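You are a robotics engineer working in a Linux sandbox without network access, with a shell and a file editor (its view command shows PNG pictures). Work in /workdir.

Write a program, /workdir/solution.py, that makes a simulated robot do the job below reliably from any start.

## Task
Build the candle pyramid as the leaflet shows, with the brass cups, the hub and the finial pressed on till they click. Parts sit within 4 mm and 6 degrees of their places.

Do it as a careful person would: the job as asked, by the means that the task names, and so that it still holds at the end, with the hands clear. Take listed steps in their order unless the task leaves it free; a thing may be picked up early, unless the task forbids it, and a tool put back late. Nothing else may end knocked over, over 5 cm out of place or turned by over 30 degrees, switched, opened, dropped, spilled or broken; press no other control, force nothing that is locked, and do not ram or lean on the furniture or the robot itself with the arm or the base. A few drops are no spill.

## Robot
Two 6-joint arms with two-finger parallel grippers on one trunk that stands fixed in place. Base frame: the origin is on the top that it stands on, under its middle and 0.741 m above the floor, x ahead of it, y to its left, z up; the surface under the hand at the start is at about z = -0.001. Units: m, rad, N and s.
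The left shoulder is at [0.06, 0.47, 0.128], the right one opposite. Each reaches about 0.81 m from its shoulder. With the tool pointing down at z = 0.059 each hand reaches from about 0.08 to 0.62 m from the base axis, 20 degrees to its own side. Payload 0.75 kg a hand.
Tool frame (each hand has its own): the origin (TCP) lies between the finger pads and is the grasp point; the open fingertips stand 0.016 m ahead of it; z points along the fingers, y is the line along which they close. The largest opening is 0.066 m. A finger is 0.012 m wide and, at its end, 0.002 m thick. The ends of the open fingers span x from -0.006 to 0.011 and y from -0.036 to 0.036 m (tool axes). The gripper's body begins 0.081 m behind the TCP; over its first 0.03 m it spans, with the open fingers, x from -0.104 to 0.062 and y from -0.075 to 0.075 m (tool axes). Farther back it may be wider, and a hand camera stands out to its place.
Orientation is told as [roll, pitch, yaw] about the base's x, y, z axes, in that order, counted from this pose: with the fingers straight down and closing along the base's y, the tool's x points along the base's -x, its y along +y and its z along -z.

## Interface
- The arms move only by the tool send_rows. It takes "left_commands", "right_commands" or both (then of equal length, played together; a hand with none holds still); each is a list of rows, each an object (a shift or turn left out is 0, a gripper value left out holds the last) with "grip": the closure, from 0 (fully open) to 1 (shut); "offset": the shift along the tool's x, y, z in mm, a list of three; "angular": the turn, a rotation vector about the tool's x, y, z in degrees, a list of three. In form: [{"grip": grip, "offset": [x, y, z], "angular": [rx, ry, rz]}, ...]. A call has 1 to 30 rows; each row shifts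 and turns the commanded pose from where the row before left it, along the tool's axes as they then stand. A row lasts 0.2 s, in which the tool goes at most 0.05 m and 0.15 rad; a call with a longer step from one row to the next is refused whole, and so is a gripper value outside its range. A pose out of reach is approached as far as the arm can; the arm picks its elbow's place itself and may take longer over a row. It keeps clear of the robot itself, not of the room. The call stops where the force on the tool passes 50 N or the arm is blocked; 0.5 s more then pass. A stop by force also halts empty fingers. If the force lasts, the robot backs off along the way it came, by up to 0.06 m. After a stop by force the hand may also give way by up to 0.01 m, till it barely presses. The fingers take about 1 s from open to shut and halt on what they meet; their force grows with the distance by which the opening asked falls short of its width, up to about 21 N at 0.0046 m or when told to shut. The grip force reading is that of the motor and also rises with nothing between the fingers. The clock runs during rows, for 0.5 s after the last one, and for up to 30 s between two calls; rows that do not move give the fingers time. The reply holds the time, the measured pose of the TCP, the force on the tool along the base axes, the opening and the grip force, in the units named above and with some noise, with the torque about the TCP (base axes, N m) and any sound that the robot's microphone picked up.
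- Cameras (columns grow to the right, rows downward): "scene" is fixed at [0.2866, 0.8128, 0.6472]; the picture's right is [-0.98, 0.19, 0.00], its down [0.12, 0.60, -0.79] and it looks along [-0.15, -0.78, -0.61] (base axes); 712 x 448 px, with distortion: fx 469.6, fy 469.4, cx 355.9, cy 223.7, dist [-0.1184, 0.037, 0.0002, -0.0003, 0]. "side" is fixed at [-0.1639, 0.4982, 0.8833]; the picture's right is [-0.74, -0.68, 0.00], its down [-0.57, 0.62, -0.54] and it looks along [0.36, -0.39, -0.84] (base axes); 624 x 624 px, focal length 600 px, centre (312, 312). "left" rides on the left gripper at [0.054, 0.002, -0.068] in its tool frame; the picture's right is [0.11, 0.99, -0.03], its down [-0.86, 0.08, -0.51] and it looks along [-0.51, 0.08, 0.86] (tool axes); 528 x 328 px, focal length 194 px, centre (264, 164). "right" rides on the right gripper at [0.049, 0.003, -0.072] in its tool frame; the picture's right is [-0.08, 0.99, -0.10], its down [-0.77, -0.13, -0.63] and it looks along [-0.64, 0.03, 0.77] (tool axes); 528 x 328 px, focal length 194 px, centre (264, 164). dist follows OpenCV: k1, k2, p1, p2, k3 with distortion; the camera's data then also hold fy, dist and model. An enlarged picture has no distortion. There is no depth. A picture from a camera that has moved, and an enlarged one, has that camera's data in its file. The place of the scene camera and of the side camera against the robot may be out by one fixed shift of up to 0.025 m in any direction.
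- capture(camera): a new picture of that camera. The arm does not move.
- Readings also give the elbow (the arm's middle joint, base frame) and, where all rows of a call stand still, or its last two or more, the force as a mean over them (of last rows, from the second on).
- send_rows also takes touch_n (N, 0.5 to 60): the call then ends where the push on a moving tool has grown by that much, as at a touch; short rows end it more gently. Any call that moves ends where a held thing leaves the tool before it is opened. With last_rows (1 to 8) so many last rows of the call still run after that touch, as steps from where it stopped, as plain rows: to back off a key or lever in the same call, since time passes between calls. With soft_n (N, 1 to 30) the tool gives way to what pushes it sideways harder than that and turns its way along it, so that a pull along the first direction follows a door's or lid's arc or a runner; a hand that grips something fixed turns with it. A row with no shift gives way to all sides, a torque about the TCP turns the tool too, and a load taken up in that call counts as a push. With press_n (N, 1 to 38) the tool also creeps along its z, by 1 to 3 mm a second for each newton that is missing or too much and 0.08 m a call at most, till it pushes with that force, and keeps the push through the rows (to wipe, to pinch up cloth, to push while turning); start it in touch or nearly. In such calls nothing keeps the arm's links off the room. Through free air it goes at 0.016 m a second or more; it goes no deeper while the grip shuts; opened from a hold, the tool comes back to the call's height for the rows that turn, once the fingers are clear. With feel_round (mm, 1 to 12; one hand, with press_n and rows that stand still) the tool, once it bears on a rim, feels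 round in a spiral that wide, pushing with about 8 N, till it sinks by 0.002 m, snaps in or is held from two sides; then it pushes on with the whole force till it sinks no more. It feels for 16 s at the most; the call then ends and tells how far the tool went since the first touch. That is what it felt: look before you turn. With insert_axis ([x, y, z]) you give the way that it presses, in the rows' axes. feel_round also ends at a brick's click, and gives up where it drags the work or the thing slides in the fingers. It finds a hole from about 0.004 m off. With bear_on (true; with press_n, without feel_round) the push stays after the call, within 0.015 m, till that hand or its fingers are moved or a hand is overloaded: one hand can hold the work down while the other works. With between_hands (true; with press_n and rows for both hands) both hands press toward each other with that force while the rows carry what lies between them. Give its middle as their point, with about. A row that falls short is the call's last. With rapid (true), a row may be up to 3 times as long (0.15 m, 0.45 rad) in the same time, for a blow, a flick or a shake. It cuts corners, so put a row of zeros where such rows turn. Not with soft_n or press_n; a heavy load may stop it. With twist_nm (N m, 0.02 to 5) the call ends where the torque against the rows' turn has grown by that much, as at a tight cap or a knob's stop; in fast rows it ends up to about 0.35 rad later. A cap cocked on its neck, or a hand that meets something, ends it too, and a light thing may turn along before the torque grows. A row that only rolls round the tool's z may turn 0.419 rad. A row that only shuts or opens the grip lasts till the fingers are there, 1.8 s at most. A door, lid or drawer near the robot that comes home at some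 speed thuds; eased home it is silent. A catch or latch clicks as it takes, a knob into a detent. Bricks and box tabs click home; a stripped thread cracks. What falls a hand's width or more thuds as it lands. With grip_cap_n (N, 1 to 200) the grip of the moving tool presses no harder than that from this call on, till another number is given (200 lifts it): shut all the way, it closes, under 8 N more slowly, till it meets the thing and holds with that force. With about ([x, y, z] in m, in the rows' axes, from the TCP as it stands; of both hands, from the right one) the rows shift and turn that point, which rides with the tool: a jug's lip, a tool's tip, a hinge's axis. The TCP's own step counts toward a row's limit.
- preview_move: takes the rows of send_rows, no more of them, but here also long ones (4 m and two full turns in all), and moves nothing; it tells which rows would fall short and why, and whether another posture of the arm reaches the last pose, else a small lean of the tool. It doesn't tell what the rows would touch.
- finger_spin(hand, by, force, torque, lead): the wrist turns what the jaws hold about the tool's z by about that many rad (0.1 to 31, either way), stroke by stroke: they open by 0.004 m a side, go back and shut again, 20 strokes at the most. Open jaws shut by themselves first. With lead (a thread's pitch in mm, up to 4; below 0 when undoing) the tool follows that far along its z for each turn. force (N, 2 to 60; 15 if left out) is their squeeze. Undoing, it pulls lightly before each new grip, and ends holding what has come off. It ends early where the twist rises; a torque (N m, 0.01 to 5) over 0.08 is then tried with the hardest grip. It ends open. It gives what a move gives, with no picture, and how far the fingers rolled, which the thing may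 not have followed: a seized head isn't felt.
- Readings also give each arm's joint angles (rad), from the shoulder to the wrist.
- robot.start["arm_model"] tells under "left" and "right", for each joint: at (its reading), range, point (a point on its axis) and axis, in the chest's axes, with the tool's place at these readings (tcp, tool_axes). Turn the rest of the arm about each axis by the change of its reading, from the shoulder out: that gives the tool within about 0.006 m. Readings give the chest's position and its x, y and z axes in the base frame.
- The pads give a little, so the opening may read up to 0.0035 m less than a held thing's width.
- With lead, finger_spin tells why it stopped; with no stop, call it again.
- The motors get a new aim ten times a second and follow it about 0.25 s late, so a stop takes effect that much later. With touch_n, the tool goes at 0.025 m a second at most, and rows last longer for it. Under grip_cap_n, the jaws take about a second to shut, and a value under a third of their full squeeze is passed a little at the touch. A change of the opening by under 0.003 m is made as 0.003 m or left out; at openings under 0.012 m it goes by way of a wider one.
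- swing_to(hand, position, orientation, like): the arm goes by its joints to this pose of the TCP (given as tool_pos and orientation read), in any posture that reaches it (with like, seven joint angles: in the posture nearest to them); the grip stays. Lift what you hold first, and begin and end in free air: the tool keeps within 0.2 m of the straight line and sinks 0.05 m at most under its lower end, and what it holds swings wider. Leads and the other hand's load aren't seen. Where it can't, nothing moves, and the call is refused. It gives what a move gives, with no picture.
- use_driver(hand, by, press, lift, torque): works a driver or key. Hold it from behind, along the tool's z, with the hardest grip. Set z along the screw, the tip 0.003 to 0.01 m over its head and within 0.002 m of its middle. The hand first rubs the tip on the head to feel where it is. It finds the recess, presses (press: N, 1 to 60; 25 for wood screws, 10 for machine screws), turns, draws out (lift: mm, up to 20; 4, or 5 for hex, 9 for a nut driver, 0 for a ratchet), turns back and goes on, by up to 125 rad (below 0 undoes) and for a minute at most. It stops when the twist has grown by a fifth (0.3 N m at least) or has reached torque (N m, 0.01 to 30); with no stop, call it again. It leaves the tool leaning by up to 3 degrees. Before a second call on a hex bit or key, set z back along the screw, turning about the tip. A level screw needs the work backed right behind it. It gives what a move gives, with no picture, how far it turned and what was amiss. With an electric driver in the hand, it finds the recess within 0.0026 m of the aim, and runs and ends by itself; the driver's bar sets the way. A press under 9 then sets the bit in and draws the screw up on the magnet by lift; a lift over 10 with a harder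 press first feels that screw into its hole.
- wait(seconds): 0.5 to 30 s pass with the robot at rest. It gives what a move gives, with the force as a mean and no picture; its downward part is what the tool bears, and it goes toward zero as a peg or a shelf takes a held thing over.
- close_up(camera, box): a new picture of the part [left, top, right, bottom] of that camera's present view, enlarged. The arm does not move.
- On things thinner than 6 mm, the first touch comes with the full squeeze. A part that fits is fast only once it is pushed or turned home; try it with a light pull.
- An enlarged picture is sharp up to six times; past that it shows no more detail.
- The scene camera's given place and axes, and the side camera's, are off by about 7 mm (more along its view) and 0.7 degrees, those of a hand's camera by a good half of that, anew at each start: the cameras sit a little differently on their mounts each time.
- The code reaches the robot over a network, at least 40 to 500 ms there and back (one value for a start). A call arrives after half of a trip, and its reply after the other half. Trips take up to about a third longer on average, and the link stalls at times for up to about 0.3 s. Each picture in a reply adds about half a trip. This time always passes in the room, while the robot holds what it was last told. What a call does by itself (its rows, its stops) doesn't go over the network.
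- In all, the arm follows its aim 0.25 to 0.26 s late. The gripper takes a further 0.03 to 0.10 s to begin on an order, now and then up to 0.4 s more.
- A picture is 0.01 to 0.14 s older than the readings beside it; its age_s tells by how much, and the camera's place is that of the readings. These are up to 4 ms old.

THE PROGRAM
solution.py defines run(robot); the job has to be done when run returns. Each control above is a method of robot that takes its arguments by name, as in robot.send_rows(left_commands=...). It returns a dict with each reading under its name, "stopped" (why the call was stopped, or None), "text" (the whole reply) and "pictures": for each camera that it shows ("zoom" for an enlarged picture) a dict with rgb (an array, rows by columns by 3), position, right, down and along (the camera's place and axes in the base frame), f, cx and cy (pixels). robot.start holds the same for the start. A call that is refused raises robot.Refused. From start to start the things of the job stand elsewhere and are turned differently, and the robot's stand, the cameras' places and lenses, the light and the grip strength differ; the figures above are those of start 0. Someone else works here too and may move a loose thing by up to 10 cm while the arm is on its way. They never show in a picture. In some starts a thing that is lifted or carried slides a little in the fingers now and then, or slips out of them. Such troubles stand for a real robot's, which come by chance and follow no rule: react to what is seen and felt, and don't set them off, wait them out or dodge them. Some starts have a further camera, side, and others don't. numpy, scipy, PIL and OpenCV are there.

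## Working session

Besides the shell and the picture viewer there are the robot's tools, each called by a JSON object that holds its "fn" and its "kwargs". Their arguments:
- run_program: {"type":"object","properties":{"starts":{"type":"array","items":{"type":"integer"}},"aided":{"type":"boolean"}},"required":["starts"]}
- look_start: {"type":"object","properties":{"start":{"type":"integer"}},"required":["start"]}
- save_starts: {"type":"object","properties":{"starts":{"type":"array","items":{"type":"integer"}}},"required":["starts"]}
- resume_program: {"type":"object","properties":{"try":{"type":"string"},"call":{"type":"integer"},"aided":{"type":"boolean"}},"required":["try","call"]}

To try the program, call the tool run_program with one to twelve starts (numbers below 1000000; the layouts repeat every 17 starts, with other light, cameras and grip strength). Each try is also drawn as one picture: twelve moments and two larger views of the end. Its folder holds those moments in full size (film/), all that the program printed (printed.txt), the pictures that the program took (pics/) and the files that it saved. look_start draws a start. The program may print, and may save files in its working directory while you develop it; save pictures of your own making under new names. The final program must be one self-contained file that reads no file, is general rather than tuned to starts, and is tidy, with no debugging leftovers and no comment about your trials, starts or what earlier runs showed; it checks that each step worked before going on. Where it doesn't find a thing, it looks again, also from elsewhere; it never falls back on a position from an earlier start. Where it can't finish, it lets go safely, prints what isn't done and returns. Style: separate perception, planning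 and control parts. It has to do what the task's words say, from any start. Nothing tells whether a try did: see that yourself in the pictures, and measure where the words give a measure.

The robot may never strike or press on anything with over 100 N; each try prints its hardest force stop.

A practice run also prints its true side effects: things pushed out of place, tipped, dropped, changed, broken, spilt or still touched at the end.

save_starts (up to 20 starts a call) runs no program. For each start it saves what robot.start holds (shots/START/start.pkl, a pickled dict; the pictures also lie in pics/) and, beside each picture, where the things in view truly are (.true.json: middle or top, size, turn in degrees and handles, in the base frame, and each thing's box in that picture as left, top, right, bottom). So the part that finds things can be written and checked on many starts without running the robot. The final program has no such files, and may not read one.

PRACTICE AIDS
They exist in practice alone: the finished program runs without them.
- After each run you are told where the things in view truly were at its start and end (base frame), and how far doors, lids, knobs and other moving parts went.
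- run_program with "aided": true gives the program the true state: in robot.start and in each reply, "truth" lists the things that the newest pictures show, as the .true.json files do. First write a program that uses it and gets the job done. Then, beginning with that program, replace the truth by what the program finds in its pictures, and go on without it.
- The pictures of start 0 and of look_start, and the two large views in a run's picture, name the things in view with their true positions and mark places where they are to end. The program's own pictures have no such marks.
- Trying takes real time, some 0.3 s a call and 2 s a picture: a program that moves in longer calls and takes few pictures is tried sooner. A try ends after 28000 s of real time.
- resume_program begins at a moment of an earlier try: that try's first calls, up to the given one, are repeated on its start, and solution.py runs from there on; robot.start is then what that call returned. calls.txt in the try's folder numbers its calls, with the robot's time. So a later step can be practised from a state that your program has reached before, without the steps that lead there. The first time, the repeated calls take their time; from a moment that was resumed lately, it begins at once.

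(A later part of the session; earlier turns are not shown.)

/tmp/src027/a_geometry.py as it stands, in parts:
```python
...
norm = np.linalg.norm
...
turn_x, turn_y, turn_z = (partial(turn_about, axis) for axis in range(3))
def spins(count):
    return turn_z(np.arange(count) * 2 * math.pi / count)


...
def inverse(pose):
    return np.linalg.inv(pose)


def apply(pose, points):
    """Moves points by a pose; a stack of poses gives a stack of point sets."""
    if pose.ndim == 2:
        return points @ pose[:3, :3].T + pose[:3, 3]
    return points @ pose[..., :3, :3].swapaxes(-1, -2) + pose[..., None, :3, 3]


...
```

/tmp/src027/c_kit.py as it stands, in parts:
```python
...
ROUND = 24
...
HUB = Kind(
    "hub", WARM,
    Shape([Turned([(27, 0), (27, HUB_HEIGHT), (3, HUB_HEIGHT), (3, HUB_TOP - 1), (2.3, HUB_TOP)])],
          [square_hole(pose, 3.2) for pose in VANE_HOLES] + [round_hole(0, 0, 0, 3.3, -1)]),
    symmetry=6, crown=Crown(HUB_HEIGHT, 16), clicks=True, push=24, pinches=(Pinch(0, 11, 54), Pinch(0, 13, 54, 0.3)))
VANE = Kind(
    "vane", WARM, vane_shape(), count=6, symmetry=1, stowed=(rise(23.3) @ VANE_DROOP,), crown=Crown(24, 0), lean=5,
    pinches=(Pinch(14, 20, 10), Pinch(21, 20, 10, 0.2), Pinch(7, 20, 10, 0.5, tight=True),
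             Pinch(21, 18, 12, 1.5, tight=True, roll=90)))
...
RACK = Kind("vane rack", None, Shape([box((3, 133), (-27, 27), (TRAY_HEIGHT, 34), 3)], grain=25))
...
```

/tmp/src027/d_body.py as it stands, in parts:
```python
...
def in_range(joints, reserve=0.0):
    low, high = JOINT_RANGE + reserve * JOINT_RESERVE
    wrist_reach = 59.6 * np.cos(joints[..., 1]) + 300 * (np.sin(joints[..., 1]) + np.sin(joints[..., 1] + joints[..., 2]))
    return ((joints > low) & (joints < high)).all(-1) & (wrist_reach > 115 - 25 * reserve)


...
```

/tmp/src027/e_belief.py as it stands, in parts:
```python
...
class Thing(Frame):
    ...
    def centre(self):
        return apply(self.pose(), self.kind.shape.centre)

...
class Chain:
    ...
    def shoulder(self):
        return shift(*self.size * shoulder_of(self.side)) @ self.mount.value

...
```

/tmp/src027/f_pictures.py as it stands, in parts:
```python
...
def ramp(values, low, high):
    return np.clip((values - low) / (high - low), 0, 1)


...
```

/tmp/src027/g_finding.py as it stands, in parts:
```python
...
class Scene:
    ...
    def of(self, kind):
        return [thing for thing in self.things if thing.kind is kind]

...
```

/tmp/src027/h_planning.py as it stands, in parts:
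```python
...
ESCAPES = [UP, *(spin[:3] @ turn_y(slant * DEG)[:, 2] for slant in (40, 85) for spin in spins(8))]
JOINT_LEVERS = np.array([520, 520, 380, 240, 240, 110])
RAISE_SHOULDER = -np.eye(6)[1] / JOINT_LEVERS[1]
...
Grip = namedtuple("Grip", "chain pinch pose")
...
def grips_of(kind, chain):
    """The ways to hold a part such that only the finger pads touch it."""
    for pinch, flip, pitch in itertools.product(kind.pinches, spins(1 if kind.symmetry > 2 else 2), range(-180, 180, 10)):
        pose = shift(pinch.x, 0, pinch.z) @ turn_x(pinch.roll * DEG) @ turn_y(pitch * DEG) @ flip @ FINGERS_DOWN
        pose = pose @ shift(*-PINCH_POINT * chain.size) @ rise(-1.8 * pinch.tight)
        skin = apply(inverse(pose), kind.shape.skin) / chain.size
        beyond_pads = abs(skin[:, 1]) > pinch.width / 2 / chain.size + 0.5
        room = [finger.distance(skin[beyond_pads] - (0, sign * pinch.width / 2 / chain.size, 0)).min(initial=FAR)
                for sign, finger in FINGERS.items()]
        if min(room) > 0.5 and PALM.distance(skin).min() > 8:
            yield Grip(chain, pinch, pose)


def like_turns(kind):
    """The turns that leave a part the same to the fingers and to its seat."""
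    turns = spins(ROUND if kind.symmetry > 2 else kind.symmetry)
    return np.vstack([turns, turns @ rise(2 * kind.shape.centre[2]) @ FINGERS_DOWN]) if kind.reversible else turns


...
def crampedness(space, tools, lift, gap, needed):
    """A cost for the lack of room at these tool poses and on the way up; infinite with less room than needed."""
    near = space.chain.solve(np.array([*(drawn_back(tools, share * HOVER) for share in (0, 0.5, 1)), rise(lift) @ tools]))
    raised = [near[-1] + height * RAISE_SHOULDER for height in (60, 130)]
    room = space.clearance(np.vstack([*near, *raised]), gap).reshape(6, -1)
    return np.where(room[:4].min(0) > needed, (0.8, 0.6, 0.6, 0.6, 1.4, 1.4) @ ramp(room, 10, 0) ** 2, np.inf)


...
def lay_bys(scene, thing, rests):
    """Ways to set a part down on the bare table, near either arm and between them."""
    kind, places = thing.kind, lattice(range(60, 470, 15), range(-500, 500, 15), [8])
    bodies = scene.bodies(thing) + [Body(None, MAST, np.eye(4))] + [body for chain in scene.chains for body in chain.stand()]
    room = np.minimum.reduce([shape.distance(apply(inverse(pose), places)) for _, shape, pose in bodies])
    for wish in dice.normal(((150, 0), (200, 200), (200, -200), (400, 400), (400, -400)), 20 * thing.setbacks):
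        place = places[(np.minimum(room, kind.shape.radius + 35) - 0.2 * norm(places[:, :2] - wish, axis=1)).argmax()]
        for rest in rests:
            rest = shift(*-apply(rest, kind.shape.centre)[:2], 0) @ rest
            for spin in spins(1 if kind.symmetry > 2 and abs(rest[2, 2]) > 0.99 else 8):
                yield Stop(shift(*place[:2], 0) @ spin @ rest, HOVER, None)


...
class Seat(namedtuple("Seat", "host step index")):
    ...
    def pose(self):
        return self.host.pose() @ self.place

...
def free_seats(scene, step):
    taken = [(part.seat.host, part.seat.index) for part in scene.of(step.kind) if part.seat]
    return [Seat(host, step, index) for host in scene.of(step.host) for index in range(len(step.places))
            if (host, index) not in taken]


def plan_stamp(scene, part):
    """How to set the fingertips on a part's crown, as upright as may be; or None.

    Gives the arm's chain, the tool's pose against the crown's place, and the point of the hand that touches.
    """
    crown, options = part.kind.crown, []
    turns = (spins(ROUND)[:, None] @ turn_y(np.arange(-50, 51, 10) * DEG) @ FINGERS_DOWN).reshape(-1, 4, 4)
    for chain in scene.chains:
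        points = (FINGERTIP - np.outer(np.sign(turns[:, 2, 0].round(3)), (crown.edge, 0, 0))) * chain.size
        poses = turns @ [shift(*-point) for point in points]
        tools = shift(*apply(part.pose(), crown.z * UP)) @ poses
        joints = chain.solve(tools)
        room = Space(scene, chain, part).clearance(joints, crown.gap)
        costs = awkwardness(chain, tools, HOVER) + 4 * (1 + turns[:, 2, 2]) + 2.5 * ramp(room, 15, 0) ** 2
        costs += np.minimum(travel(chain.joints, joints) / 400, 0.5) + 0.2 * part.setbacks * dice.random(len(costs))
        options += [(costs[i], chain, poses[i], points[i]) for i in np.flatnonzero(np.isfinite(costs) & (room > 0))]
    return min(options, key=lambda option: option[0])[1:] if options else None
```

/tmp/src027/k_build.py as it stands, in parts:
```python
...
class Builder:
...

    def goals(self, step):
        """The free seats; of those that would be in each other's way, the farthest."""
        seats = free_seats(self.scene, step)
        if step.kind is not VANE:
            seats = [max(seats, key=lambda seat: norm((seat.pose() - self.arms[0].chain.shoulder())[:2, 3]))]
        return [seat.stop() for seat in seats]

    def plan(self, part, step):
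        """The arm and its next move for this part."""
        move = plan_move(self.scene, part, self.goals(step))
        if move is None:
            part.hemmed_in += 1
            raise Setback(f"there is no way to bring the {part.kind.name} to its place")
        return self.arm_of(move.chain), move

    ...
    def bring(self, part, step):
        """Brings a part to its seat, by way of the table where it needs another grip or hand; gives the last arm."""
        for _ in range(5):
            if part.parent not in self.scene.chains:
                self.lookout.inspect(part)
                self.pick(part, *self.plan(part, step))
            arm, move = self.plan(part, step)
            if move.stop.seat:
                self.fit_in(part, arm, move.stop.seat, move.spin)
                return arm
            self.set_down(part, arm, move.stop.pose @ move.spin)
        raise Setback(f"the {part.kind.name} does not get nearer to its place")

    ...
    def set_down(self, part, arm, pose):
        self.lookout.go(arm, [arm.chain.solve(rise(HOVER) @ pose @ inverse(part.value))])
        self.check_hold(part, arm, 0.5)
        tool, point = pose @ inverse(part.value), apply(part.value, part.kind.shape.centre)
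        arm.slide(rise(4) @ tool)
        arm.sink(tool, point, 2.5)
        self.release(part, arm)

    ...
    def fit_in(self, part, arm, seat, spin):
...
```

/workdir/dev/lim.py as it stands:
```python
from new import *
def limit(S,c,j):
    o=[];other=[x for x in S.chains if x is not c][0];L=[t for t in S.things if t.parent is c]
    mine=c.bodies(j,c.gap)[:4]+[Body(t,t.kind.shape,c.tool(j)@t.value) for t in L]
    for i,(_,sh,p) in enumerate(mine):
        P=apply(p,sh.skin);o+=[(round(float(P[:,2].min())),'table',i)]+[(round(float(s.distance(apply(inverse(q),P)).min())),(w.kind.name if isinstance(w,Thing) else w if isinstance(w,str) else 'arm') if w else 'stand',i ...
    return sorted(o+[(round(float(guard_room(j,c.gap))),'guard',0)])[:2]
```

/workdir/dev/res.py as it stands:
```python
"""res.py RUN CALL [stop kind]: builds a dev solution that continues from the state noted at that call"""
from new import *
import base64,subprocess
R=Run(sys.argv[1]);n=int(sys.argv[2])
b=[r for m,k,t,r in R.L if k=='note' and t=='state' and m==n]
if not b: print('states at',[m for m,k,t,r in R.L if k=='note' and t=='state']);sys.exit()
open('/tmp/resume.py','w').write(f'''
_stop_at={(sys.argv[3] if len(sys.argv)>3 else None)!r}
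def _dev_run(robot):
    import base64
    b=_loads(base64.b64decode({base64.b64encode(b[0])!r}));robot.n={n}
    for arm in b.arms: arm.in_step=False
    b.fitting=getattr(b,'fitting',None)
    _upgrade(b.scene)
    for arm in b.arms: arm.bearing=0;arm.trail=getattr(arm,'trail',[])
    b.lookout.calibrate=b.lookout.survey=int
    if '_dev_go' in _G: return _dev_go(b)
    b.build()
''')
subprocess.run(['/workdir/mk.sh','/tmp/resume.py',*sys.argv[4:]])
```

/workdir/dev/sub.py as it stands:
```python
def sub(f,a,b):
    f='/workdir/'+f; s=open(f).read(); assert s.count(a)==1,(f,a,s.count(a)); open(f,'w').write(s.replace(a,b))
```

```bash
cd /workdir && cat src/e_belief.py; sed -n 95,244p src/g_finding.py
```

```text
# ======================================================================================
# Perception: one joint estimate of the arms' calibration and of where everything is.
# ======================================================================================

PICTURE_JITTER = np.repeat([0.2, 0.06 * DEG], 3)

Sighting = namedtuple("Sighting", "thing picture seen rows offset")


class Belief:
    """A Gaussian prior over all unknowns, and the sightings that are not yet folded into it."""

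    def __init__(self):
        self.unknowns, self.sightings = [], []
        self.drift, self.prior = np.zeros(0), np.zeros((0, 0))
        self.covariance = self.prior

    def commit(self):
        for unknown in self.unknowns:
            unknown.anchor = unknown.value
        self.sightings, self.drift, self.prior = [], 0 * self.drift, self.covariance

    def enrol(self, unknown, covariance):
        self.commit()
        slot = slice(len(self.drift), len(self.drift) + len(covariance))
        self.unknowns.append(unknown)
        self.drift = np.zeros(slot.stop)
        self.prior = self.covariance = np.pad(self.prior, (0, len(covariance)))
        self.prior[slot, slot] = covariance
        return slot

    def learn(self, sightings):
        """Solves for all unknowns, and for a small error in the pose of each picture."""
        self.sightings += sightings
        pictures = list(dict.fromkeys(sighting.picture for sighting in self.sightings))
        count = len(self.drift)
        state = np.r_[self.drift, np.zeros(6 * len(pictures))]
        stiffness = np.eye(len(state))
        stiffness[:count, :count] = inverse(self.prior)
        for step in range(4):
            normal, pull = stiffness.copy(), -stiffness @ state
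            for thing, picture, seen, rows, offset in self.sightings:
                expected = inverse(picture.pose()) @ thing.pose(picture.posture)
                jitter = count + 6 * pictures.index(picture) + np.arange(6)
                slope = np.zeros((6, len(state)))
                slope[:, :count] = rows @ thing.jacobian_in(picture)
                slope[:, jitter] = rows @ adjoint(inverse(expected)) * PICTURE_JITTER
                misfit = offset - rows @ twist_of(inverse(seen) @ expected) - slope[:, jitter] @ state[jitter]
                weight = 1 / (1 + misfit @ misfit / 12) if step > 1 else 1
                normal += weight * slope.T @ slope
                pull += weight * slope.T @ misfit
            state += np.linalg.solve(normal, pull)
            self.drift = state[:count]
            for unknown in self.unknowns:
                unknown.update()
        covariance = inverse(normal)[:count, :count]
        self.covariance = (covariance + covariance.T) / 2


class Unknown:
    def __init__(self, belief, value, covariance):
        self.belief, self.anchor, self.value = belief, value, value
        self.slot = belief.enrol(self, covariance)

    def update(self):
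        self.value = self.anchor + self.belief.drift[self.slot]

    def loosen(self, covariance):
        """Allows that it has changed by about this much."""
        self.belief.commit()
        self.belief.prior[self.slot, self.slot] += covariance


class Frame(Unknown):
    """A pose against a parent: another frame, an arm's tool or, with None, the table."""

    def __init__(self, belief, parent, value, covariance):
        super().__init__(belief, value, covariance)
        self.parent = parent

    def update(self):
        self.value = self.anchor @ nudge(self.belief.drift[self.slot])

    def pose(self, posture=None):
        return self.parent.pose(posture) @ self.value if self.parent else self.value

    def jacobian(self, posture):
        result = self.parent.jacobian(posture) if self.parent else np.zeros((6, len(self.belief.drift)))
        result[:, self.slot] = adjoint(self.pose(posture))
        return result

    def jacobian_in(self, picture):
        """How the unknowns move this frame against the picture's camera, in its own axes."""
        change = self.jacobian(picture.posture) - picture.chain.camera.jacobian(picture.posture)
        return adjoint(inverse(self.pose(picture.posture))) @ change

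    def put(self, parent, pose, covariance):
        """Forgets what was known and starts anew from this pose, riding on this parent."""
        self.belief.commit()
        self.parent = parent
        self.anchor = self.value = inverse(parent.pose()) @ pose if parent else pose
        self.belief.prior[self.slot, :] = self.belief.prior[:, self.slot] = 0
        self.loosen(covariance)


class Thing(Frame):
    seat, pinch, lost, setbacks, hemmed_in = None, None, False, 0, 0

    def __init__(self, belief, kind):
        super().__init__(belief, None, np.eye(4), doubt(1, 1))
        self.kind, self.lost = kind, True

    def put(self, parent, pose, covariance):
        super().put(parent, pose, covariance)
        self.lost = False

    def centre(self):
        return apply(self.pose(), self.kind.shape.centre)

    def skin(self):
        return apply(self.pose(), self.kind.shape.skin)

    def stir(self, mm, degrees):
        """Allows that it has moved by about this much along and about the table's axes."""
        self.loosen(level_doubt(self.kind, self.pose(), mm, degrees))

    def slip_doubt(self, share):
        """How it may sit differently in the fingers that hold it: it slides along the pads and pivots between them."""
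        return share ** 2 * doubt((2, 0.5, 3), (2, 5, 2), inverse(self.value) @ shift(*PINCH_POINT))

    def body(self):
        return Body(self, self.kind.shape, self.pose())


def level_doubt(kind, pose, mm, degrees):
    """Deviations along and about the table's axes at the thing's centre."""
    return doubt(mm, degrees, inverse(pose) @ shift(*apply(pose, kind.shape.centre)))


class Chain:
    """An arm as it truly stands. A posture gives the joint readings and finger gap of each chain."""

    def __init__(self, belief, side, size, start):
        self.belief, self.side, self.scale = belief, side, size
        self.read(start)
        self.lens, self.gain = start["pictures"][side], np.ones(3, np.float32)
        self.bracket = inverse(read_tool(start, side)) @ read_camera(self.lens, side)
        self.mount = Frame(belief, None, np.eye(4), doubt((7, 7, 9), 0.6))
        self.offsets = Unknown(belief, np.zeros(6), np.diag(np.square([0.025, 0.025, 0.025, 0.06, 0.05, 0.06])))
        self.camera = Frame(belief, self, self.bracket, doubt(5, 0.5))

    def read(self, reply):
        self.joints = joints_for(read_tool(reply, self.side))
        self.gap = 1000 * reply[f"{self.side}_finger_gap"]

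    @property
    def size(self):
        return self.scale.value[0]

    def shoulder(self):
        return shift(*self.size * shoulder_of(self.side)) @ self.mount.value

    def links(self, joints):
        shoulder = self.shoulder()
        return [shoulder @ pose for pose in link_poses(joints + self.offsets.value, self.size)]

    def tool(self, joints):
        return self.links(joints)[-1]

    def pose(self, posture=None):
        return self.tool(posture[self][0] if posture else self.joints)

    def solve(self, tool):
        return joints_for(inverse(self.shoulder()) @ tool, self.size) - self.offsets.value

    def screws(self, joints, point):
        """How each joint shifts this point of the hand and turns the hand."""
        links = np.array(self.links(joints))
        axes = links[range(6), :3, JOINT_AXES]
        return np.hstack([np.cross(axes, point - links[:, :3, 3]), axes]).T

    def jacobian(self, posture):
        result = np.zeros((6, len(self.belief.drift)))
        result[:, self.mount.slot] = adjoint(self.shoulder())
        result[:, self.offsets.slot] = self.screws(posture[self][0], np.zeros(3))
        result[:3, self.scale.slot] = self.pose(posture)[:3, 3:] / self.size
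        return result

    def bodies(self, joints, gap):
        """Fingers, palm, forearm and upper arm; their poses include the robot's size."""
        links, grow = self.links(joints), np.diag([self.size] * 3 + [1])
        fingers = [Body(self, shape, links[5] @ grow @ shift(0, sign * gap / 2, 0)) for sign, shape in FINGERS.items()]
        return fingers + [Body(self, shape, links[i] @ grow) for shape, i in ((PALM, 5), (FOREARM, 2), (UPPER_ARM, 1))]

    def stand(self):
        pose = self.shoulder() @ turn_z(math.pi * (SIDES[self.side] < 0)) @ np.diag([self.size] * 3 + [1])
        return [Body(None, FOOT, pose), Body(None, PLATE, pose)]
        scores = np.array([self.lookup(self.support, cells, apply(pose, inside))
                           - self.lookup(self.solid, cells, apply(pose, beside)) for pose in poses])
        return scores, poses, self.places[cells]

    def guesses(self, count):
        """The likeliest poses at each of so many separate places."""
        tables = [self.scores(rest) for rest in self.kind.poses]
        for _ in range(count):
            scores, _, places = max(tables, key=lambda table: table[0].max(initial=0))
            best = scores.max(initial=0)
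            if best < 0.15:
                return
            middle, found = places[scores.max(0).argmax()], []
            for scores, poses, places in tables:
                near = norm(places - middle, axis=1) < np.clip(0.6 * self.kind.shape.radius, 20, 45)
                here, scores[:, near] = scores * near, 0
                for _ in range(3):
                    if here.max(initial=0) > 0.65 * best:
                        i, j = np.unravel_index(here.argmax(), here.shape)
                        found.append(Find(here[i, j], shift(*places[j], 0) @ poses[i]))
                        here[np.cos((np.arange(len(poses)) - i) * 2 * math.pi / len(poses)) > 0.77] = 0
            yield sorted(found, key=lambda find: -find.score)[:12]


def refined(kind, guess, pictures, screens):
    """The guess fitted to the edges in its clearest pictures."""
    points = apply(guess.pose, kind.filling[:30])
    clearest = sorted(pictures, key=lambda picture: -picture.shows(points, screens).mean() ** 2
                      * picture.focal / norm(picture.pose()[:3, 3] - points[0]))[:3]
    slack = max(3, kind.shape.radius / 20)
    height, tilt = (20, 4) if kind is BASE else (3, 5) if kind.pinches else (0.5, 0.5)
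    covariance = level_doubt(kind, guess.pose, (slack, slack, height), (tilt, tilt, 20 if kind.symmetry > 2 else 5))
    pose, matches = fit(kind.shape, guess.pose, covariance, clearest, screens)
    return Find(quality(matches) + 0.2 * (guess.score - 0.6), pose)


def overlap(shape, pose, other):
    return (shape.distance(apply(inverse(other) @ pose, shape.skin)) < 2).mean() > 0.05


class Scene:
    """Both arms and all the things that have been found."""

    def __init__(self, start):
        self.belief, self.things = Belief(), []
        size = Unknown(self.belief, np.ones(1), np.diag([0.05 ** 2]))
        self.chains = [Chain(self.belief, side, size, start) for side in SIDES]
        for chain in self.chains:
            chain.gain = balance([chain.lens["rgb"]])
        self.surveyed = False

    def posture(self):
        return {chain: (chain.joints, chain.gap) for chain in self.chains}

    def of(self, kind):
        return [thing for thing in self.things if thing.kind is kind]

    def bodies(self, *without):
        return [thing.body() for thing in self.things if thing not in without and not thing.lost]

    def with_riders(self, thing):
        """The thing and all that is built on it."""
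        return [thing] + [rider for other in self.things if other.parent is thing for rider in self.with_riders(other)]

    def add(self, kind):
        self.things.append(Thing(self.belief, kind))
        return self.things[-1]

    def add_rack(self):
        """Puts the rack, which the vanes hide, at that end of a tray where they stand."""
        middle = np.median([vane.pose()[:3, 3] for vane in self.of(VANE)], 0)
        tray, pose = min(((tray, tray.pose() @ spin) for tray in self.of(TRAY) for spin in spins(2)),
                         key=lambda option: norm(apply(option[1], RACK.shape.centre) - middle))
        self.add(RACK).put(tray, pose, doubt(1, 1))

    def doubt_in(self, picture, thing):
        slope = thing.jacobian_in(picture)
        return slope @ self.belief.covariance @ slope.T + doubt(0.3, 0.1)

    def observe_rotor(self, hub, vanes, pictures):
        """The vanes hide the hub's holes, but show within their play how it is turned."""
        shape = Shape(HUB.shape.solids + [Block(apply(vane.seat.place @ VANE_DROOP, solid.corners))
                                          for vane in vanes for solid in VANE.shape.solids[1:]], [HUB.shape.holes], grain=20)
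        _, matches = fit(shape, hub.pose(), self.doubt_in(pictures[0], hub), pictures, self.bodies(hub, *vanes))
        if quality(matches) > 0.8 * GOOD_MATCH:
            self.belief.learn([sighting_of(hub, match, doubt(2, (3, 3, 1))) for match in matches])

    def observe(self, thing, pictures):
        """Looks for the thing about where it should be, learns from what is seen and tells the quality."""
        if vanes := [vane for vane in self.of(VANE) if vane.seat and vane.parent is thing]:
            self.observe_rotor(thing, vanes, pictures)
        shape, screens = thing.kind.shape, self.bodies(thing)
        covariance = self.doubt_in(pictures[0], thing)
        pose, matches = fit(shape, thing.pose(), covariance, pictures, screens)
        if thing.parent in self.chains:
            gross_slip = thing.slip_doubt(2.5)
            slipped, rivals = fit(shape, thing.pose(), covariance + gross_slip, pictures, screens)
            if quality(rivals) > max(GOOD_MATCH, quality(matches) + 0.1):
                pose = slipped
                thing.loosen(gross_slip)
        matches = [snap([outline], doubt(0.7, 0.7, shift(*shape.centre)), np.zeros(6), 3)[1][0]
                   for outline in outlines_of(shape, pose, pictures, screens)]
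        if quality(matches) > GOOD_MATCH:
            self.belief.learn([sighting_of(thing, match) for match in matches if quality([match]) > 0.7 * GOOD_MATCH])
        return quality(matches)

    def spread(self, thing, other):
        """How unsure it is, sideways, where the thing's origin lies against the other thing."""
        posture = self.posture()
        slope = (adjoint(shift(*-thing.pose()[:3, 3])) @ (thing.jacobian(posture) - other.jacobian(posture)))[:2]
        return math.sqrt(np.linalg.eigvalsh(slope @ self.belief.covariance @ slope.T)[-1])

    def respin(self, thing, pictures, count):
        """Picks, of so many turns about its axis, the one at which the thing and its riders match the pictures."""
        riders, pose = self.with_riders(thing), thing.pose()
        screens, places = self.bodies(*riders), [inverse(pose) @ rider.pose() for rider in riders]

        def score(spin):
            outlines = [outline for rider, place in zip(riders, places)
                        for outline in outlines_of(rider.kind.shape, pose @ spin @ place, pictures, screens, 3.0)]
            return sum(outline.scores(np.zeros((1, 6)), 2)[0] - 0.3 * outline.weights.sum() for outline in outlines)

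        thing.put(thing.parent, pose @ max(spins(count), key=score), doubt(1, (0.3, 0.3, 1.5)))
        self.observe(thing, pictures)

    def still_there(self, thing, pictures):
        return refined(thing.kind, Find(0.6, thing.pose()), pictures, self.bodies(thing)).score > GOOD_MATCH

    def finds(self, kind, pictures, area, count, without=()):
        """Up to so many poses, best first, at which the pictures show a thing of this kind that is not yet known."""
        screens = self.bodies(*without)
        stands = [body for chain in self.chains for body in chain.stand()]
        found, chosen = [], []
        for guesses in ColourHull(kind, pictures, area, screens + stands, self.surveyed).guesses(2 * count + 8):
            found.append(max((refined(kind, guess, pictures, screens) for guess in guesses), key=lambda find: find.score))
            chosen = []
            for find in sorted(found, key=lambda find: -find.score):
                if find.score > GOOD_MATCH and not any(overlap(kind.shape, find.pose, other.pose) for other in chosen):
                    chosen.append(find)
            if len(found) > count and sum(find.score > SURE_MATCH for find in chosen) >= count:
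                break
        return [find.pose for find in chosen[:count]]

    def locate(self, things, pictures, area):
        """Finds things of one kind afresh; tells whether the pictures show them all."""
        kind, riders = things[0].kind, [rider for thing in things for rider in self.with_riders(thing)]
        poses = self.finds(kind, pictures, area, len(things), riders)
        for thing, pose in zip(things, poses):
            thing.put(None, pose, level_doubt(kind, pose, 2, 3))
        return len(poses) == len(things)
```

```bash
cd /workdir/dev && python res.py 027_start50 0 | tail -8; cat t11.py; cat sub.py; git -C /workdir status 2>&1 | head -1; diff -rq /tmp/src027 ../src
```

```text
states at [151, 202, 244, 283, 343, 386, 428, 470, 512, 554, 595, 638, 678, 733, 788, 831, 875, 926, 933, 939, 943, 949, 996, 1003, 1007, 1013, 1017, 1021, 1091, 1101, 1112, 1122]
from lim import *
R=Run(sys.argv[1])
for n in map(int,sys.argv[2:]):
  m,(B,part,step)=list(R.notes('plan',n-12,n))[-1]
  arm,mv=B.plan(part,step);c=arm.chain;tool=part.pose()@mv.hold
  print(m,part.kind.name,part.centre().round(),c.side,'hemmed',part.hemmed_in,'setb',part.setbacks,open_gap(c,mv.pinch),tool[:3,:3].round(2).T.tolist())
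  for h in (0,12,25):
    j=c.solve(drawn_back(tool,h))
    o=[]
    for jj in (j,j-sag(j)):
      for g in (open_gap(c,mv.pinch),66):
        skin = np.vstack([PALM.skin] + [finger.skin + (0, sign * g / 2, 0) for sign, finger in FINGERS.items()])
        x, y, z = apply(link_poses(jj)[-1], skin).T;d=np.maximum(np.hypot(x, y) - GUARD_RADIUS, z - GUARD_TOP)
        o.append((round(float(guard_room(jj,g))),round(d.min()),skin[d.argmin()].round().tolist()))
    print('  ',h,j.round(2),o)
def sub(f,a,b):
    f='/workdir/'+f; s=open(f).read(); assert s.count(a)==1,(f,a,s.count(a)); open(f,'w').write(s.replace(a,b))
bash: line 565: git: command not found
```

```bash
cd /workdir/dev; diff -rq /tmp/src027 ../src; python t11.py 027_start50 1089 | cut -c1-150
```

```text
1088 vane [403.  -5.   5.] left hemmed 7 setb 7 23.586926174500242 [[0.21, -0.94, 0.28], [-0.89, -0.06, 0.45], [-0.41, -0.34, -0.85]]
   0 [-0.68  1.07  0.6  -0.54  1.62 -2.41] [(361, 361, [-112.0, 23.0, -92.0]), (361, 361, [-112.0, 23.0, -92.0]), (364, 364, [-112.0, 23.0, -92.0]), (
   12 [-0.67  1.11  0.48 -0.54  1.7  -2.44] [(366, 366, [-112.0, 23.0, -92.0]), (366, 366, [-112.0, 23.0, -92.0]), (368, 368, [-112.0, 23.0, -92.0]), 
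   25 [-0.66  1.22  0.2  -0.55  1.84 -2.52] [(370, 370, [-112.0, 23.0, -92.0]), (370, 370, [-112.0, 23.0, -92.0]), (371, 371, [-112.0, 23.0, -92.0]), 
```

```bash
cd /workdir/dev && grep -n "symmetry" ../src/*.py | cut -c1-170; python - <<'E'
from sub import sub
f='src/h_planning.py'
sub(f,"""    return np.where(room[:4].min(0) > needed, (0.8, 0.6, 0.6, 0.6, 1.4, 1.4) @ ramp(room, 10, 0) ** 2, np.inf)""",
"""    usable = (room[:4].min(0) > needed) & in_range(near, 0.7).all(0)
    return np.where(usable, (0.8, 0.6, 0.6, 0.6, 1.4, 1.4) @ ramp(room, 10, 0) ** 2, np.inf)""")
sub(f,"((150, 0), (200, 200), (200, -200), (400, 400), (400, -400)), 20","LAY_BYS, 20")
sub(f,"JOINT_LEVERS = np","LAY_BYS = ((150, 0), (360, 0), (200, 200), (200, -200), (400, 400), (400, -400))\nJOINT_LEVERS = np")
sub(f,"""    for pinch, flip, pitch in itertools.product(kind.pinches, spins(1 if kind.symmetry > 2 else 2), range(-180, 180, 10)):""",
"""    flips, yaws = (spins(1), spins(ROUND)[:ROUND // kind.symmetry]) if kind.symmetry > 2 else (spins(2), spins(1))
    for pinch, flip, pitch in itertools.product(kind.pinches, flips, range(-180, 180, 10)):""")
sub(f,"            yield Grip(chain, pinch, pose)\n","            yield from (Grip(chain, pinch, yaw @ pose) for yaw in yaws)\n")
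sub(f,"turns = spins(ROUND if kind.symmetry > 2 else kind.symmetry)","turns = spins(kind.symmetry)")
sub(f,"spins(1 if kind.symmetry > 2 and abs(rest[2, 2]) > 0.99 else 8)","spins(1 if kind.symmetry == ROUND and abs(rest[2, 2]) > 0.99 else 8)")
E
sed -n 1,150p ../src/a_geometry.py | grep -n "^def " ; cat tail.py tail2.py | head -150
```

```text
../src/c_kit.py:34:    symmetry: int = ROUND
../src/c_kit.py:57:                if self.symmetry > 2:
../src/c_kit.py:97:BASE = Kind("base", WARM, base_shape(), symmetry=2, stowed=(rise(0),))
../src/c_kit.py:111:    symmetry=2, stowed=(rise(9) @ turn_y(7 * DEG), rise(16) @ turn_y(13 * DEG)),
../src/c_kit.py:126:    symmetry=6, crown=Crown(HUB_HEIGHT, 16), clicks=True, push=24, pinches=(Pinch(0, 11, 54), Pinch(0, 13, 54, 0.3)))
../src/c_kit.py:128:    "vane", WARM, vane_shape(), count=6, symmetry=1, stowed=(rise(23.3) @ VANE_DROOP,), crown=Crown(24, 0), lean=5,
../src/c_kit.py:138:    count=2, symmetry=2, stowed=(rise(0),))
../src/c_kit.py:158:    return Kind("leaflet", WHITE, Shape([sheet], grain=25), symmetry=1, stowed=(rise(3) @ turn_y(30 * DEG),))
../src/g_finding.py:93:        poses = spins(1 if kind.symmetry > 2 and abs(rest[2, 2]) > 0.99 else 48) @ rest
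../src/g_finding.py:126:    covariance = level_doubt(kind, guess.pose, (slack, slack, height), (tilt, tilt, 20 if kind.symmetry > 2 else 5))
../src/h_planning.py:185:    for pinch, flip, pitch in itertools.product(kind.pinches, spins(1 if kind.symmetry > 2 else 2), range(-180, 180, 10)):
../src/h_planning.py:198:    turns = spins(ROUND if kind.symmetry > 2 else kind.symmetry)
../src/h_planning.py:263:            for spin in spins(1 if kind.symmetry > 2 and abs(rest[2, 2]) > 0.99 else 8):
32:def skew(v):
36:def turn(vector):
44:def turn_about(axis, angle):
58:def spins(count):
62:def shift(x, y, z):
66:def rise(z):
70:def nudge(twist):
76:def twist_of(pose):
87:def inverse(pose):
91:def apply(pose, points):
98:def adjoint(pose):
106:def doubt(mm, degrees, frame=np.eye(4)):
112:def unit(v):
116:def angle_between(a, b):
120:def turn_onto(a, b):
125:def spread(a, b, step):
131:def lattice(*axes):
135:def first_in_cells(points, size):
140:def thinned(points, size):
144:def scattered(points, count):


# ---------------- development logging (not part of the final program) ----------------
import pickle as _pk, time as _time, traceback as _tb, io as _io, zlib as _zl
np.set_printoptions(precision=2, suppress=True, linewidth=200)
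_G = globals()
class _P(_pk.Pickler):
    names = None
    def persistent_id(s, o):
        if _P.names is None: _P.names = {id(v): k for k, v in _G.items() if not k.startswith('_') and isinstance(v, (type, Kind, Shape))}; _P.names.update({id(v): 'STEPS[%d]' % i for i, v in enumerate(STEPS)})
        if id(o) in _P.names: return _P.names[id(o)]
        if isinstance(o, _Log): return '_robot'
        if isinstance(o, Kind): return '_leaflet:%r' % float(o.shape.extent[1] / 210)
        if isinstance(o, np.ndarray) and o.dtype == np.uint8 and o.ndim == 3: return '_blank'
class _U(_pk.Unpickler):
    def persistent_load(s, n):
        if n == '_blank': return np.zeros((328, 528, 3), 'u1')
        if n.startswith('_leaflet') and n not in _G: _G[n] = leaflet_kind(float(n[9:]))
        return STEPS[int(n[6])] if n.startswith('STEPS[') else _G.get(n)
CANDLE_TRAY, VANE_TRAY = (Kind('tray', GREY, Shape([box((x - 144.5, x + 144.5), (-115, 115), (0, 17.5), 3)], grain=25)) for x in (49.75, -68.25))
def _upgrade(S):
    for t in list(S.things):
        if t.kind in (CANDLE_TRAY, VANE_TRAY):
            old, k = t.pose(), t.kind; t.kind = TRAY; t.put(None, old @ shift(k.shape.centre[0], 0, 0), doubt(1, 1))
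            if k is VANE_TRAY: S.add(RACK).put(t, t.pose(), doubt(1, 1))
def _dumps(o):
    f = _io.BytesIO(); _P(f).dump(o); return _zl.compress(f.getvalue(), 1)
def _loads(b): return _U(_io.BytesIO(_zl.decompress(b))).load()
Picture.__getstate__ = lambda s: {k: v for k, v in s.__dict__.items() if k not in ('raw', 'image', 'edge_maps', 'ridge_maps')}
_LIGHT = [False]; _WALL = {}
Belief.__getstate__ = lambda s: {} if _LIGHT[0] else s.__dict__
class _Log:
    def __init__(s, robot):
        s.r = robot; s.start = robot.start; s.Refused = robot.Refused; s.f = open('log.pkl', 'wb'); s.n = 0; s.put('start', {}, robot.start)
    def put(s, n, k, r):
        r = dict(r); r['pictures'] = {c: {a: b for a, b in p.items() if a != 'rgb'} for c, p in r.get('pictures', {}).items()}
        _pk.dump((s.n, n, k, r), s.f); s.f.flush()
    def note(s, tag, o, light=True):
        _LIGHT[0] = light; _pk.dump((s.n, 'note', tag, _dumps(o)), s.f); s.f.flush(); _LIGHT[0] = False
    def __getattr__(s, n):
        def f(**k):
            s.n += 1; t0 = _time.time(); r = getattr(s.r, n)(**k); s.put(n, k, r); _WALL[n] = _WALL.get(n, 0) + np.array([1, _time.time() - t0])
            if r['stopped']: print('   STOP', s.n, r['stopped'][:130])
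            for key in r:
                if 'sound' in key or 'heard' in key or 'micro' in key: print('   SOUND', s.n, key, r[key])
            return r
        return f
def _wrap(cls, name):
    def deco(g):
        if hasattr(cls, name):
            f = getattr(cls, name); setattr(cls, name, lambda *a, **k: g(f, *a, **k))
    return deco
def _hooks():
    @_wrap(Arm, 'photograph')
    def _(f, s, *a, **k):
        p = f(s, *a, **k); p.n = _robot.n; return p
    @_wrap(Scene, 'observe')
    def _(f, s, thing, pictures, *a, **k):
        before = thing.pose(); J = thing.jacobian_in(pictures[0])
        _robot.note('observe', (s, thing, pictures, J @ s.belief.covariance @ J.T))
        q = f(s, thing, pictures, *a, **k); after = thing.pose()
        _robot.note('observed', (s, thing, pictures, q))
        print('   see %s %s q=%.2f moved %s tilt %.1f turn %.1f' % (thing.kind.name, [p.n for p in pictures], q, (after - before)[:3, 3].round(1),
              angle_between(after[:3, 2], UP) / DEG, norm(twist_of(inverse(before) @ after)[3:]) / DEG))
        return q
    @_wrap(Scene, 'finds')
    def _(f, s, kind, pictures, *a, **k):
        r = f(s, kind, pictures, *a, **k); _robot.note('finds', (s, kind, pictures, a, k, r))
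        print('   finds', kind.name, _robot.n, [(*apply(p, kind.shape.centre).round().astype(int).tolist(), round(angle_between(p[:3, 2], UP) / DEG)) for p in r]); return r
    @_wrap(Lookout, 'overview')
    def _(f, s, *a, **k):
        r = f(s, *a, **k); _robot.note('overview', (s, r), False); return r
    @_wrap(Lookout, 'survey')
    def _(f, s):
        f(s); _robot.note('survey', s, False)
    @_wrap(Lookout, 'calibrate')
    def _(f, s):
        f(s); print(' k', 1 / s.arms[0].chain.size, 'base', s.base.pose()[:3, 3] / s.arms[0].chain.size, twist_of(s.base.pose())[5] / DEG)
        for c in s.scene.chains: print(' ', c.side, twist_of(c.mount.value) * np.repeat([1, 57.3], 3), c.offsets.value * 1000, twist_of(inverse(c.bracket) @ c.camera.value) * np.repeat([1, 57.3], 3))
    if '_more_hooks' in _G: _more_hooks()
_run = run
import builtins as _bi
def _to_file():
    f = open('debug.txt', 'w')
    def p(*a):
        _bi.print(*a, file=f, flush=True)
        if not str(a[0]).startswith(' '): _bi.print(*a)
    _G['print'] = p
def run(robot):
    global _robot
    _robot = _Log(robot); _hooks(); _to_file(); t = _time.process_time()
    try: (_G.get('_dev_run') or _run)(_robot)
    except Exception: print(" " + _tb.format_exc()); print("CRASH", _tb.format_exc()[-160:].strip())
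    print('calls', _robot.n, 'cpu', round(_time.process_time() - t)); print(' ', _WALL)

def _more_hooks():
    def fz(a): return np.array(_last[0][a.side + '_contact_force'])
    _last = [None]; _goal = [None]
    @_wrap(Arm, 'take')
    def _(f, s, r):
        _last[0] = r
        return f(s, r)
    @_wrap(Arm, 'edge')
    def _(f, s, move, point, force):
        f(s, move, point, force); m = s.miss(_goal[0], point)
        print('      edge', _robot.n, force, move.round(1), '->', m.round(1), (twist_of(_goal[0] @ inverse(s.chain.pose()))[3:] / DEG).round(1), 'F', fz(s).round().astype(int))
    @_wrap(Arm, 'sink')
    def _(f, s, tool, point, *a, **k):
        _goal[0] = tool; n = _robot.n; r = f(s, tool, point, *a, **k); print('    sink', n, '+%d' % (_robot.n - n), 'left %.1f' % r, 'z %.1f' % apply(s.chain.pose(), point)[2], s.miss(tool, point)[:2].round(1), 'F %.0f' % fz(s)[2]); return r
    @_wrap(Arm, 'press')
    def _(f, s, point, *a):
        n = _robot.n; r = f(s, point, *a); print('    press', n, '+%d' % (_robot.n - n), 'z %.1f' % apply(s.chain.pose(), point)[2], 'F %.0f' % fz(s)[2]); return r
    @_wrap(Arm, 'set_gap')
    def _(f, s, gap):
        f(s, gap)
        if gap < 1: print('    gap', _robot.n, s.side, 'nominal %.1f' % (s.chain.gap * s.chain.size))
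    @_wrap(Scene, 'spread')
    def _(f, s, *a):
        r = f(s, *a); print('    spread %.2f' % r); return r
    @_wrap(Builder, 'plan')
    def _(f, s, part, step):
        _robot.note('plan', (s, part, step), False)
        arm, m = f(s, part, step); a = part.pose() @ m.hold; b = m.stop.pose @ m.spin @ m.hold
        print(' PLAN', _robot.n, part.kind.name, arm.side, m.pinch[:2], 'lean %d/%d' % (angle_between(a[:3, 2], -UP) / DEG, angle_between(b[:3, 2], -UP) / DEG), 'seat' if m.stop.seat else 'lay-by', m.stop.pose[:3, 3].round())
        return arm, m
    @_wrap(Builder, 'confirm')
    def _(f, s, part, *a):
        seat, spin, _ = s.fitting
        try: return f(s, part, *a)
        finally: print(' DONE', _robot.n, part.kind.name, (twist_of(inverse(seat.pose()) @ part.pose() @ inverse(spin)) * np.repeat([1, 57.3], 3)).round(1))
    @_wrap(Arm, 'lift')
    def _(f, s, h):
        z = s.chain.pose()[2, 3]; f(s, h)
        if s.bearing < -4.2: print('    PULL', _robot.n, s.bearing, 'rose %.0f of %.0f' % (s.chain.pose()[2, 3] - z, h))
    @_wrap(Builder, 'stamp')
    def _(f, s, *a):
        print(' STAMP', _robot.n); return f(s, *a)
    @_wrap(Builder, 'add_part')
    def _(f, s, step):
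        _robot.note('state', s, False)
        if _G.get('_stop_at') == step.kind.name: raise SystemError('dev stop')
        return f(s, step)
```

```bash
cd /workdir/dev && python - <<'E'
from sub import sub
f='src/h_planning.py'
sub(f,"""def plan_stamp(scene, part):""",'''def goals_of(scene, step):
    """The free seats; of those that would be in each other's way, the farthest.

    The hub is to be turned so that no vane will lie square to the reach of the arm by the rack.
    """
    stops = [seat.stop() for seat in free_seats(scene, step)]
    if step.kind is VANE:
        return stops
    shoulders = [chain.shoulder()[:3, 3] for chain in scene.chains]
    stop = max(stops, key=lambda stop: norm(stop.pose[:2, 3] - shoulders[0][:2]))
    if step.kind is HUB:
        x, y, _ = apply(inverse(stop.pose), min(shoulders, key=lambda shoulder: norm(shoulder - scene.of(RACK)[0].centre())))
        stop = stop._replace(pose=stop.pose @ turn_z(math.atan2(y, x)))
    return [stop]


def plan_stamp(scene, part):''')
f='src/k_build.py'
sub(f,'''    def goals(self, step):
        """The free seats; of those that would be in each other's way, the farthest."""
        seats = free_seats(self.scene, step)
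        if step.kind is not VANE:
            seats = [max(seats, key=lambda seat: norm((seat.pose() - self.arms[0].chain.shoulder())[:2, 3]))]
        return [seat.stop() for seat in seats]

''','')
sub(f,"self.goals(step)","goals_of(self.scene, step)")
sub(f,"""            if move.stop.seat:
                self.fit_in(part, arm, move.stop.seat, move.spin)
                return arm
            self.set_down(part, arm, move.stop.pose @ move.spin)
""","""            pose, seat = move.stop.pose @ move.spin, move.stop.seat
            if seat:
                self.fit_in(part, arm, seat, inverse(seat.pose()) @ pose)
                return arm
            self.set_down(part, arm, pose)
""")
E
cat ../mk.sh; head -20 new.py; cd .. && ./mk.sh && cd dev && ( (python mock.py 50 33 34 52 53 37 55 39 57 41 > /tmp/m1.txt &) ; python mock.py 59 43 44 45 63 47 65 49 38 0 > /tmp/m2.txt; sleep 20; cat /tmp/m1.txt /tmp/m2.txt | cut -c1-330)
```

```text
#!/bin/bash
# mk.sh final | mk.sh [extra dev files]
cd /workdir
if [ "$1" = final ]; then cat src/*.py > solution.py; else cat src/*.py dev/tail.py $(ls dev/tail2.py 2>/dev/null) "$@" > solution.py; fi
python -c "import ast;ast.parse(open('solution.py').read())"; wc -l solution.py
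import glob,pickle,sys,os
sys.path.insert(0,'/workdir/dev')
for _f in sorted(glob.glob('/workdir/src/*.py'))+['/workdir/dev/tail.py']: exec(compile(open(_f).read(),_f,'exec'))
from sheet import sheet
loads=_loads
class Run:
    def __init__(s,name):
        s.dir=glob.glob(f'/workdir/runs/{name}')[0];s.L=[];f=open(s.dir+'/log.pkl','rb')
        while True:
            try:s.L.append(pickle.load(f))
            except Exception:break
        F=sorted(glob.glob(s.dir+'/pics/*.png'),key=lambda x:int(x.split('/')[-1].split('_')[0]));N=[n for n,k,t,r in s.L if k in('capture','close_up')]
        s.files=dict(zip(N,F[len(F)-len(N):]))
    def notes(s,tag,lo=0,hi=1e9): return ((n,loads(r)) for n,k,t,r in s.L if k=='note' and t==tag and lo<=n<=hi)
    def fill(s,p):
        p.bgr=cv2.imread(s.files[p.n]);p.raw=cv2.GaussianBlur(np.float32(p.bgr[...,::-1]),(0,0),.7);p.bgr=np.uint8(np.clip(p.bgr*p.chain.gain[::-1],0,255));p.ridge_maps={};return p
def draw(p,items,screens=[],z=1,text=''):
    im=cv2.resize(p.bgr,None,fx=z,fy=z,interpolation=cv2.INTER_CUBIC if z>=1 else cv2.INTER_AREA)
    for o,shape,pose in items:
        O=Outline(p,shape,pose,[b for b in screens if b.owner is not o],4/z)
2385 solution.py
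50 calls 1046 sim 1979 s cpu 32 turL pilL pilL beaR cupL [l0] cupL [l0] cupL cupL [l0] canL canL canL canL hubR [r10] vanR vanR vanR vanR vanR vanR > finR [l0]
33 calls 1018 sim 1899 s cpu 30 turL pilL pilL beaR cupL [l0] cupL [l0] ~7(0s) cupL [l0] cupL [l0] canL canL canL canL hubR vanR vanR vanR vanR vanR ~4(0s) vanR > ~3(0s) finR [r19]
34 calls 1191 sim 2287 s cpu 31 turL pilL ~4(0s) ~6(0s) pilL > beaL cupL [l20] cupL [l19] cupL [l20] cupL [l19] canL canL canL canL hubR [l0] vanR vanR > vanL > vanL > vanL > vanL finR [l9]
52 calls 1093 sim 2215 s cpu 33 turL pilL pilL ~4(0s) beaR cupL cupL [l19] ~6(0s) cupL cupL canL canL canL canL hubR [l9] vanR vanR vanR vanR > vanL ~5(0s) > vanL finR [l19]
53 calls 1061 sim 2113 s cpu 42 turL pilL pilL beaR cupL [r0] cupL ~6(0s) ~6(0s) cupL cupL [l19] canL canL canL canL hubR vanR vanR vanR vanR > vanL > vanL finR [l10]
37 calls 996 sim 1893 s cpu 37 turL pilL pilL ~3(0s) ~3(0s) beaR ~3(0s) ~8(0s) cupL cupL [l19] cupL [l20] cupL [l19] canL canL ~6(0s) canL canL hubR vanR vanR vanR vanR vanR vanR finR [l9]
55 calls 1096 sim 2104 s cpu 33 turL ~4(0s) pilL pilL beaL cupL cupL cupL [l10] cupL [l19] canL canL canL canL hubR ~3(0s) ~3(0s) [l0] vanR vanR > vanL > vanL > vanL > ~4(0s) vanL finR [l0]
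39 calls 1088 sim 2107 s cpu 40 turL pilL pilL beaL cupL cupL [l0] ~6(0s) cupL [l0] cupL canL canL canL canL hubR [l0] vanR vanR vanR vanR > vanL > ~4(0s) vanL > finR [l10]
57 calls 1124 sim 2146 s cpu 33 turL pilL pilL beaR cupL [l30] cupL [l20] cupL cupL canL canL canL canL hubR [l9] vanR > vanL > vanL > vanL > vanL > vanL finR [l9]
41 calls 1028 sim 1983 s cpu 30 turL pilL pilL beaR ~5(0s) ~9(0s) > cupR cupL [l20] cupL [l19] cupL [l19] canL canL canL canL hubR vanR vanR vanR vanR vanR vanR ~5(0s) finR [l10]
59 calls 1162 sim 2250 s cpu 40 turL pilL pilL beaR ~8(0s) cupR [r20] cupL [l19] cupL > cupL > canR canL canL canL !there_is_no_way_to_brin > > hubR [r9] vanR vanR vanR vanR vanR vanR > finR [r10]
43 calls 1123 sim 2177 s cpu 35 turL ~6(0s) ~5(0s) pilL pilL ~9(0s) ~9(0s) beaR ~3(0s) ~3(0s) cupL [r19] cupL [l20] cupL [l9] cupL [l19] canL canL canL canL hubR [l0] vanR vanR vanR vanR > vanL > vanL finR [l0]
44 calls 1215 sim 2359 s cpu 34 turL pilL ~4(0s) pilL ~3(0s) beaR > cupR [r20] cupL [l20] cupL cupL [l19] > canR canL canL canL hubR [l9] vanR vanR > vanL > vanL > vanL > vanL finR [l20]
45 calls 1058 sim 2039 s cpu 34 turL pilL pilL beaR ~4(0s) cupL [r19] cupL > cupL [l20] cupL [l19] canL canL canL canL hubR vanR vanR vanR vanR vanR vanR > finR [l9]
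63 calls 1126 sim 2147 s cpu 32 turL pilL pilL beaR > cupR cupR [r19] cupL [l19] > cupL [l19] > canR canR canL canL hubR vanR vanR vanR > vanL > vanR vanR finR [r20]
47 calls 978 sim 1899 s cpu 33 turL pilL pilL beaR ~5(0s) cupL cupL [l20] cupL cupL [l19] canL canL ~5(0s) canL canL hubR vanR vanR vanR vanR vanR vanR ~5(0s) finR [l0]
65 calls 984 sim 1860 s cpu 33 turL pilL ~3(0s) pilL beaR cupL cupL [l19] cupL [l19] cupL [l20] canL canL canL canL hubR vanR vanR vanR vanR vanR vanR finR [l0]
49 calls 1108 sim 2131 s cpu 34 turL pilL ~5(0s) pilL > beaL ~3(0s) > cupR [r20] cupL [l20] cupL cupL [l19] canL canL canL canL ~5(0s) hubR vanR vanR vanR vanR > vanL > vanL finR [l10]
38 calls 1103 sim 2068 s cpu 31 turL pilL pilL ~6(0s) beaL cupL cupL [l9] [l9] cupL [l10] cupL [l19] canL canL canL canL hubR vanR vanR > vanL > vanL > ~4(0s) ~5(0s) vanL > vanL finR [l0]
0 calls 1149 sim 2230 s cpu 44 turL pilL pilL > beaL cupL [l20] cupL [l19] cupL [l20] cupL canL canL ~10(2s) ~8(0s) canL canL hubR ~3(0s) vanR ~6(0s) vanR > vanL vanR > vanL > vanL > finR [l10]
```

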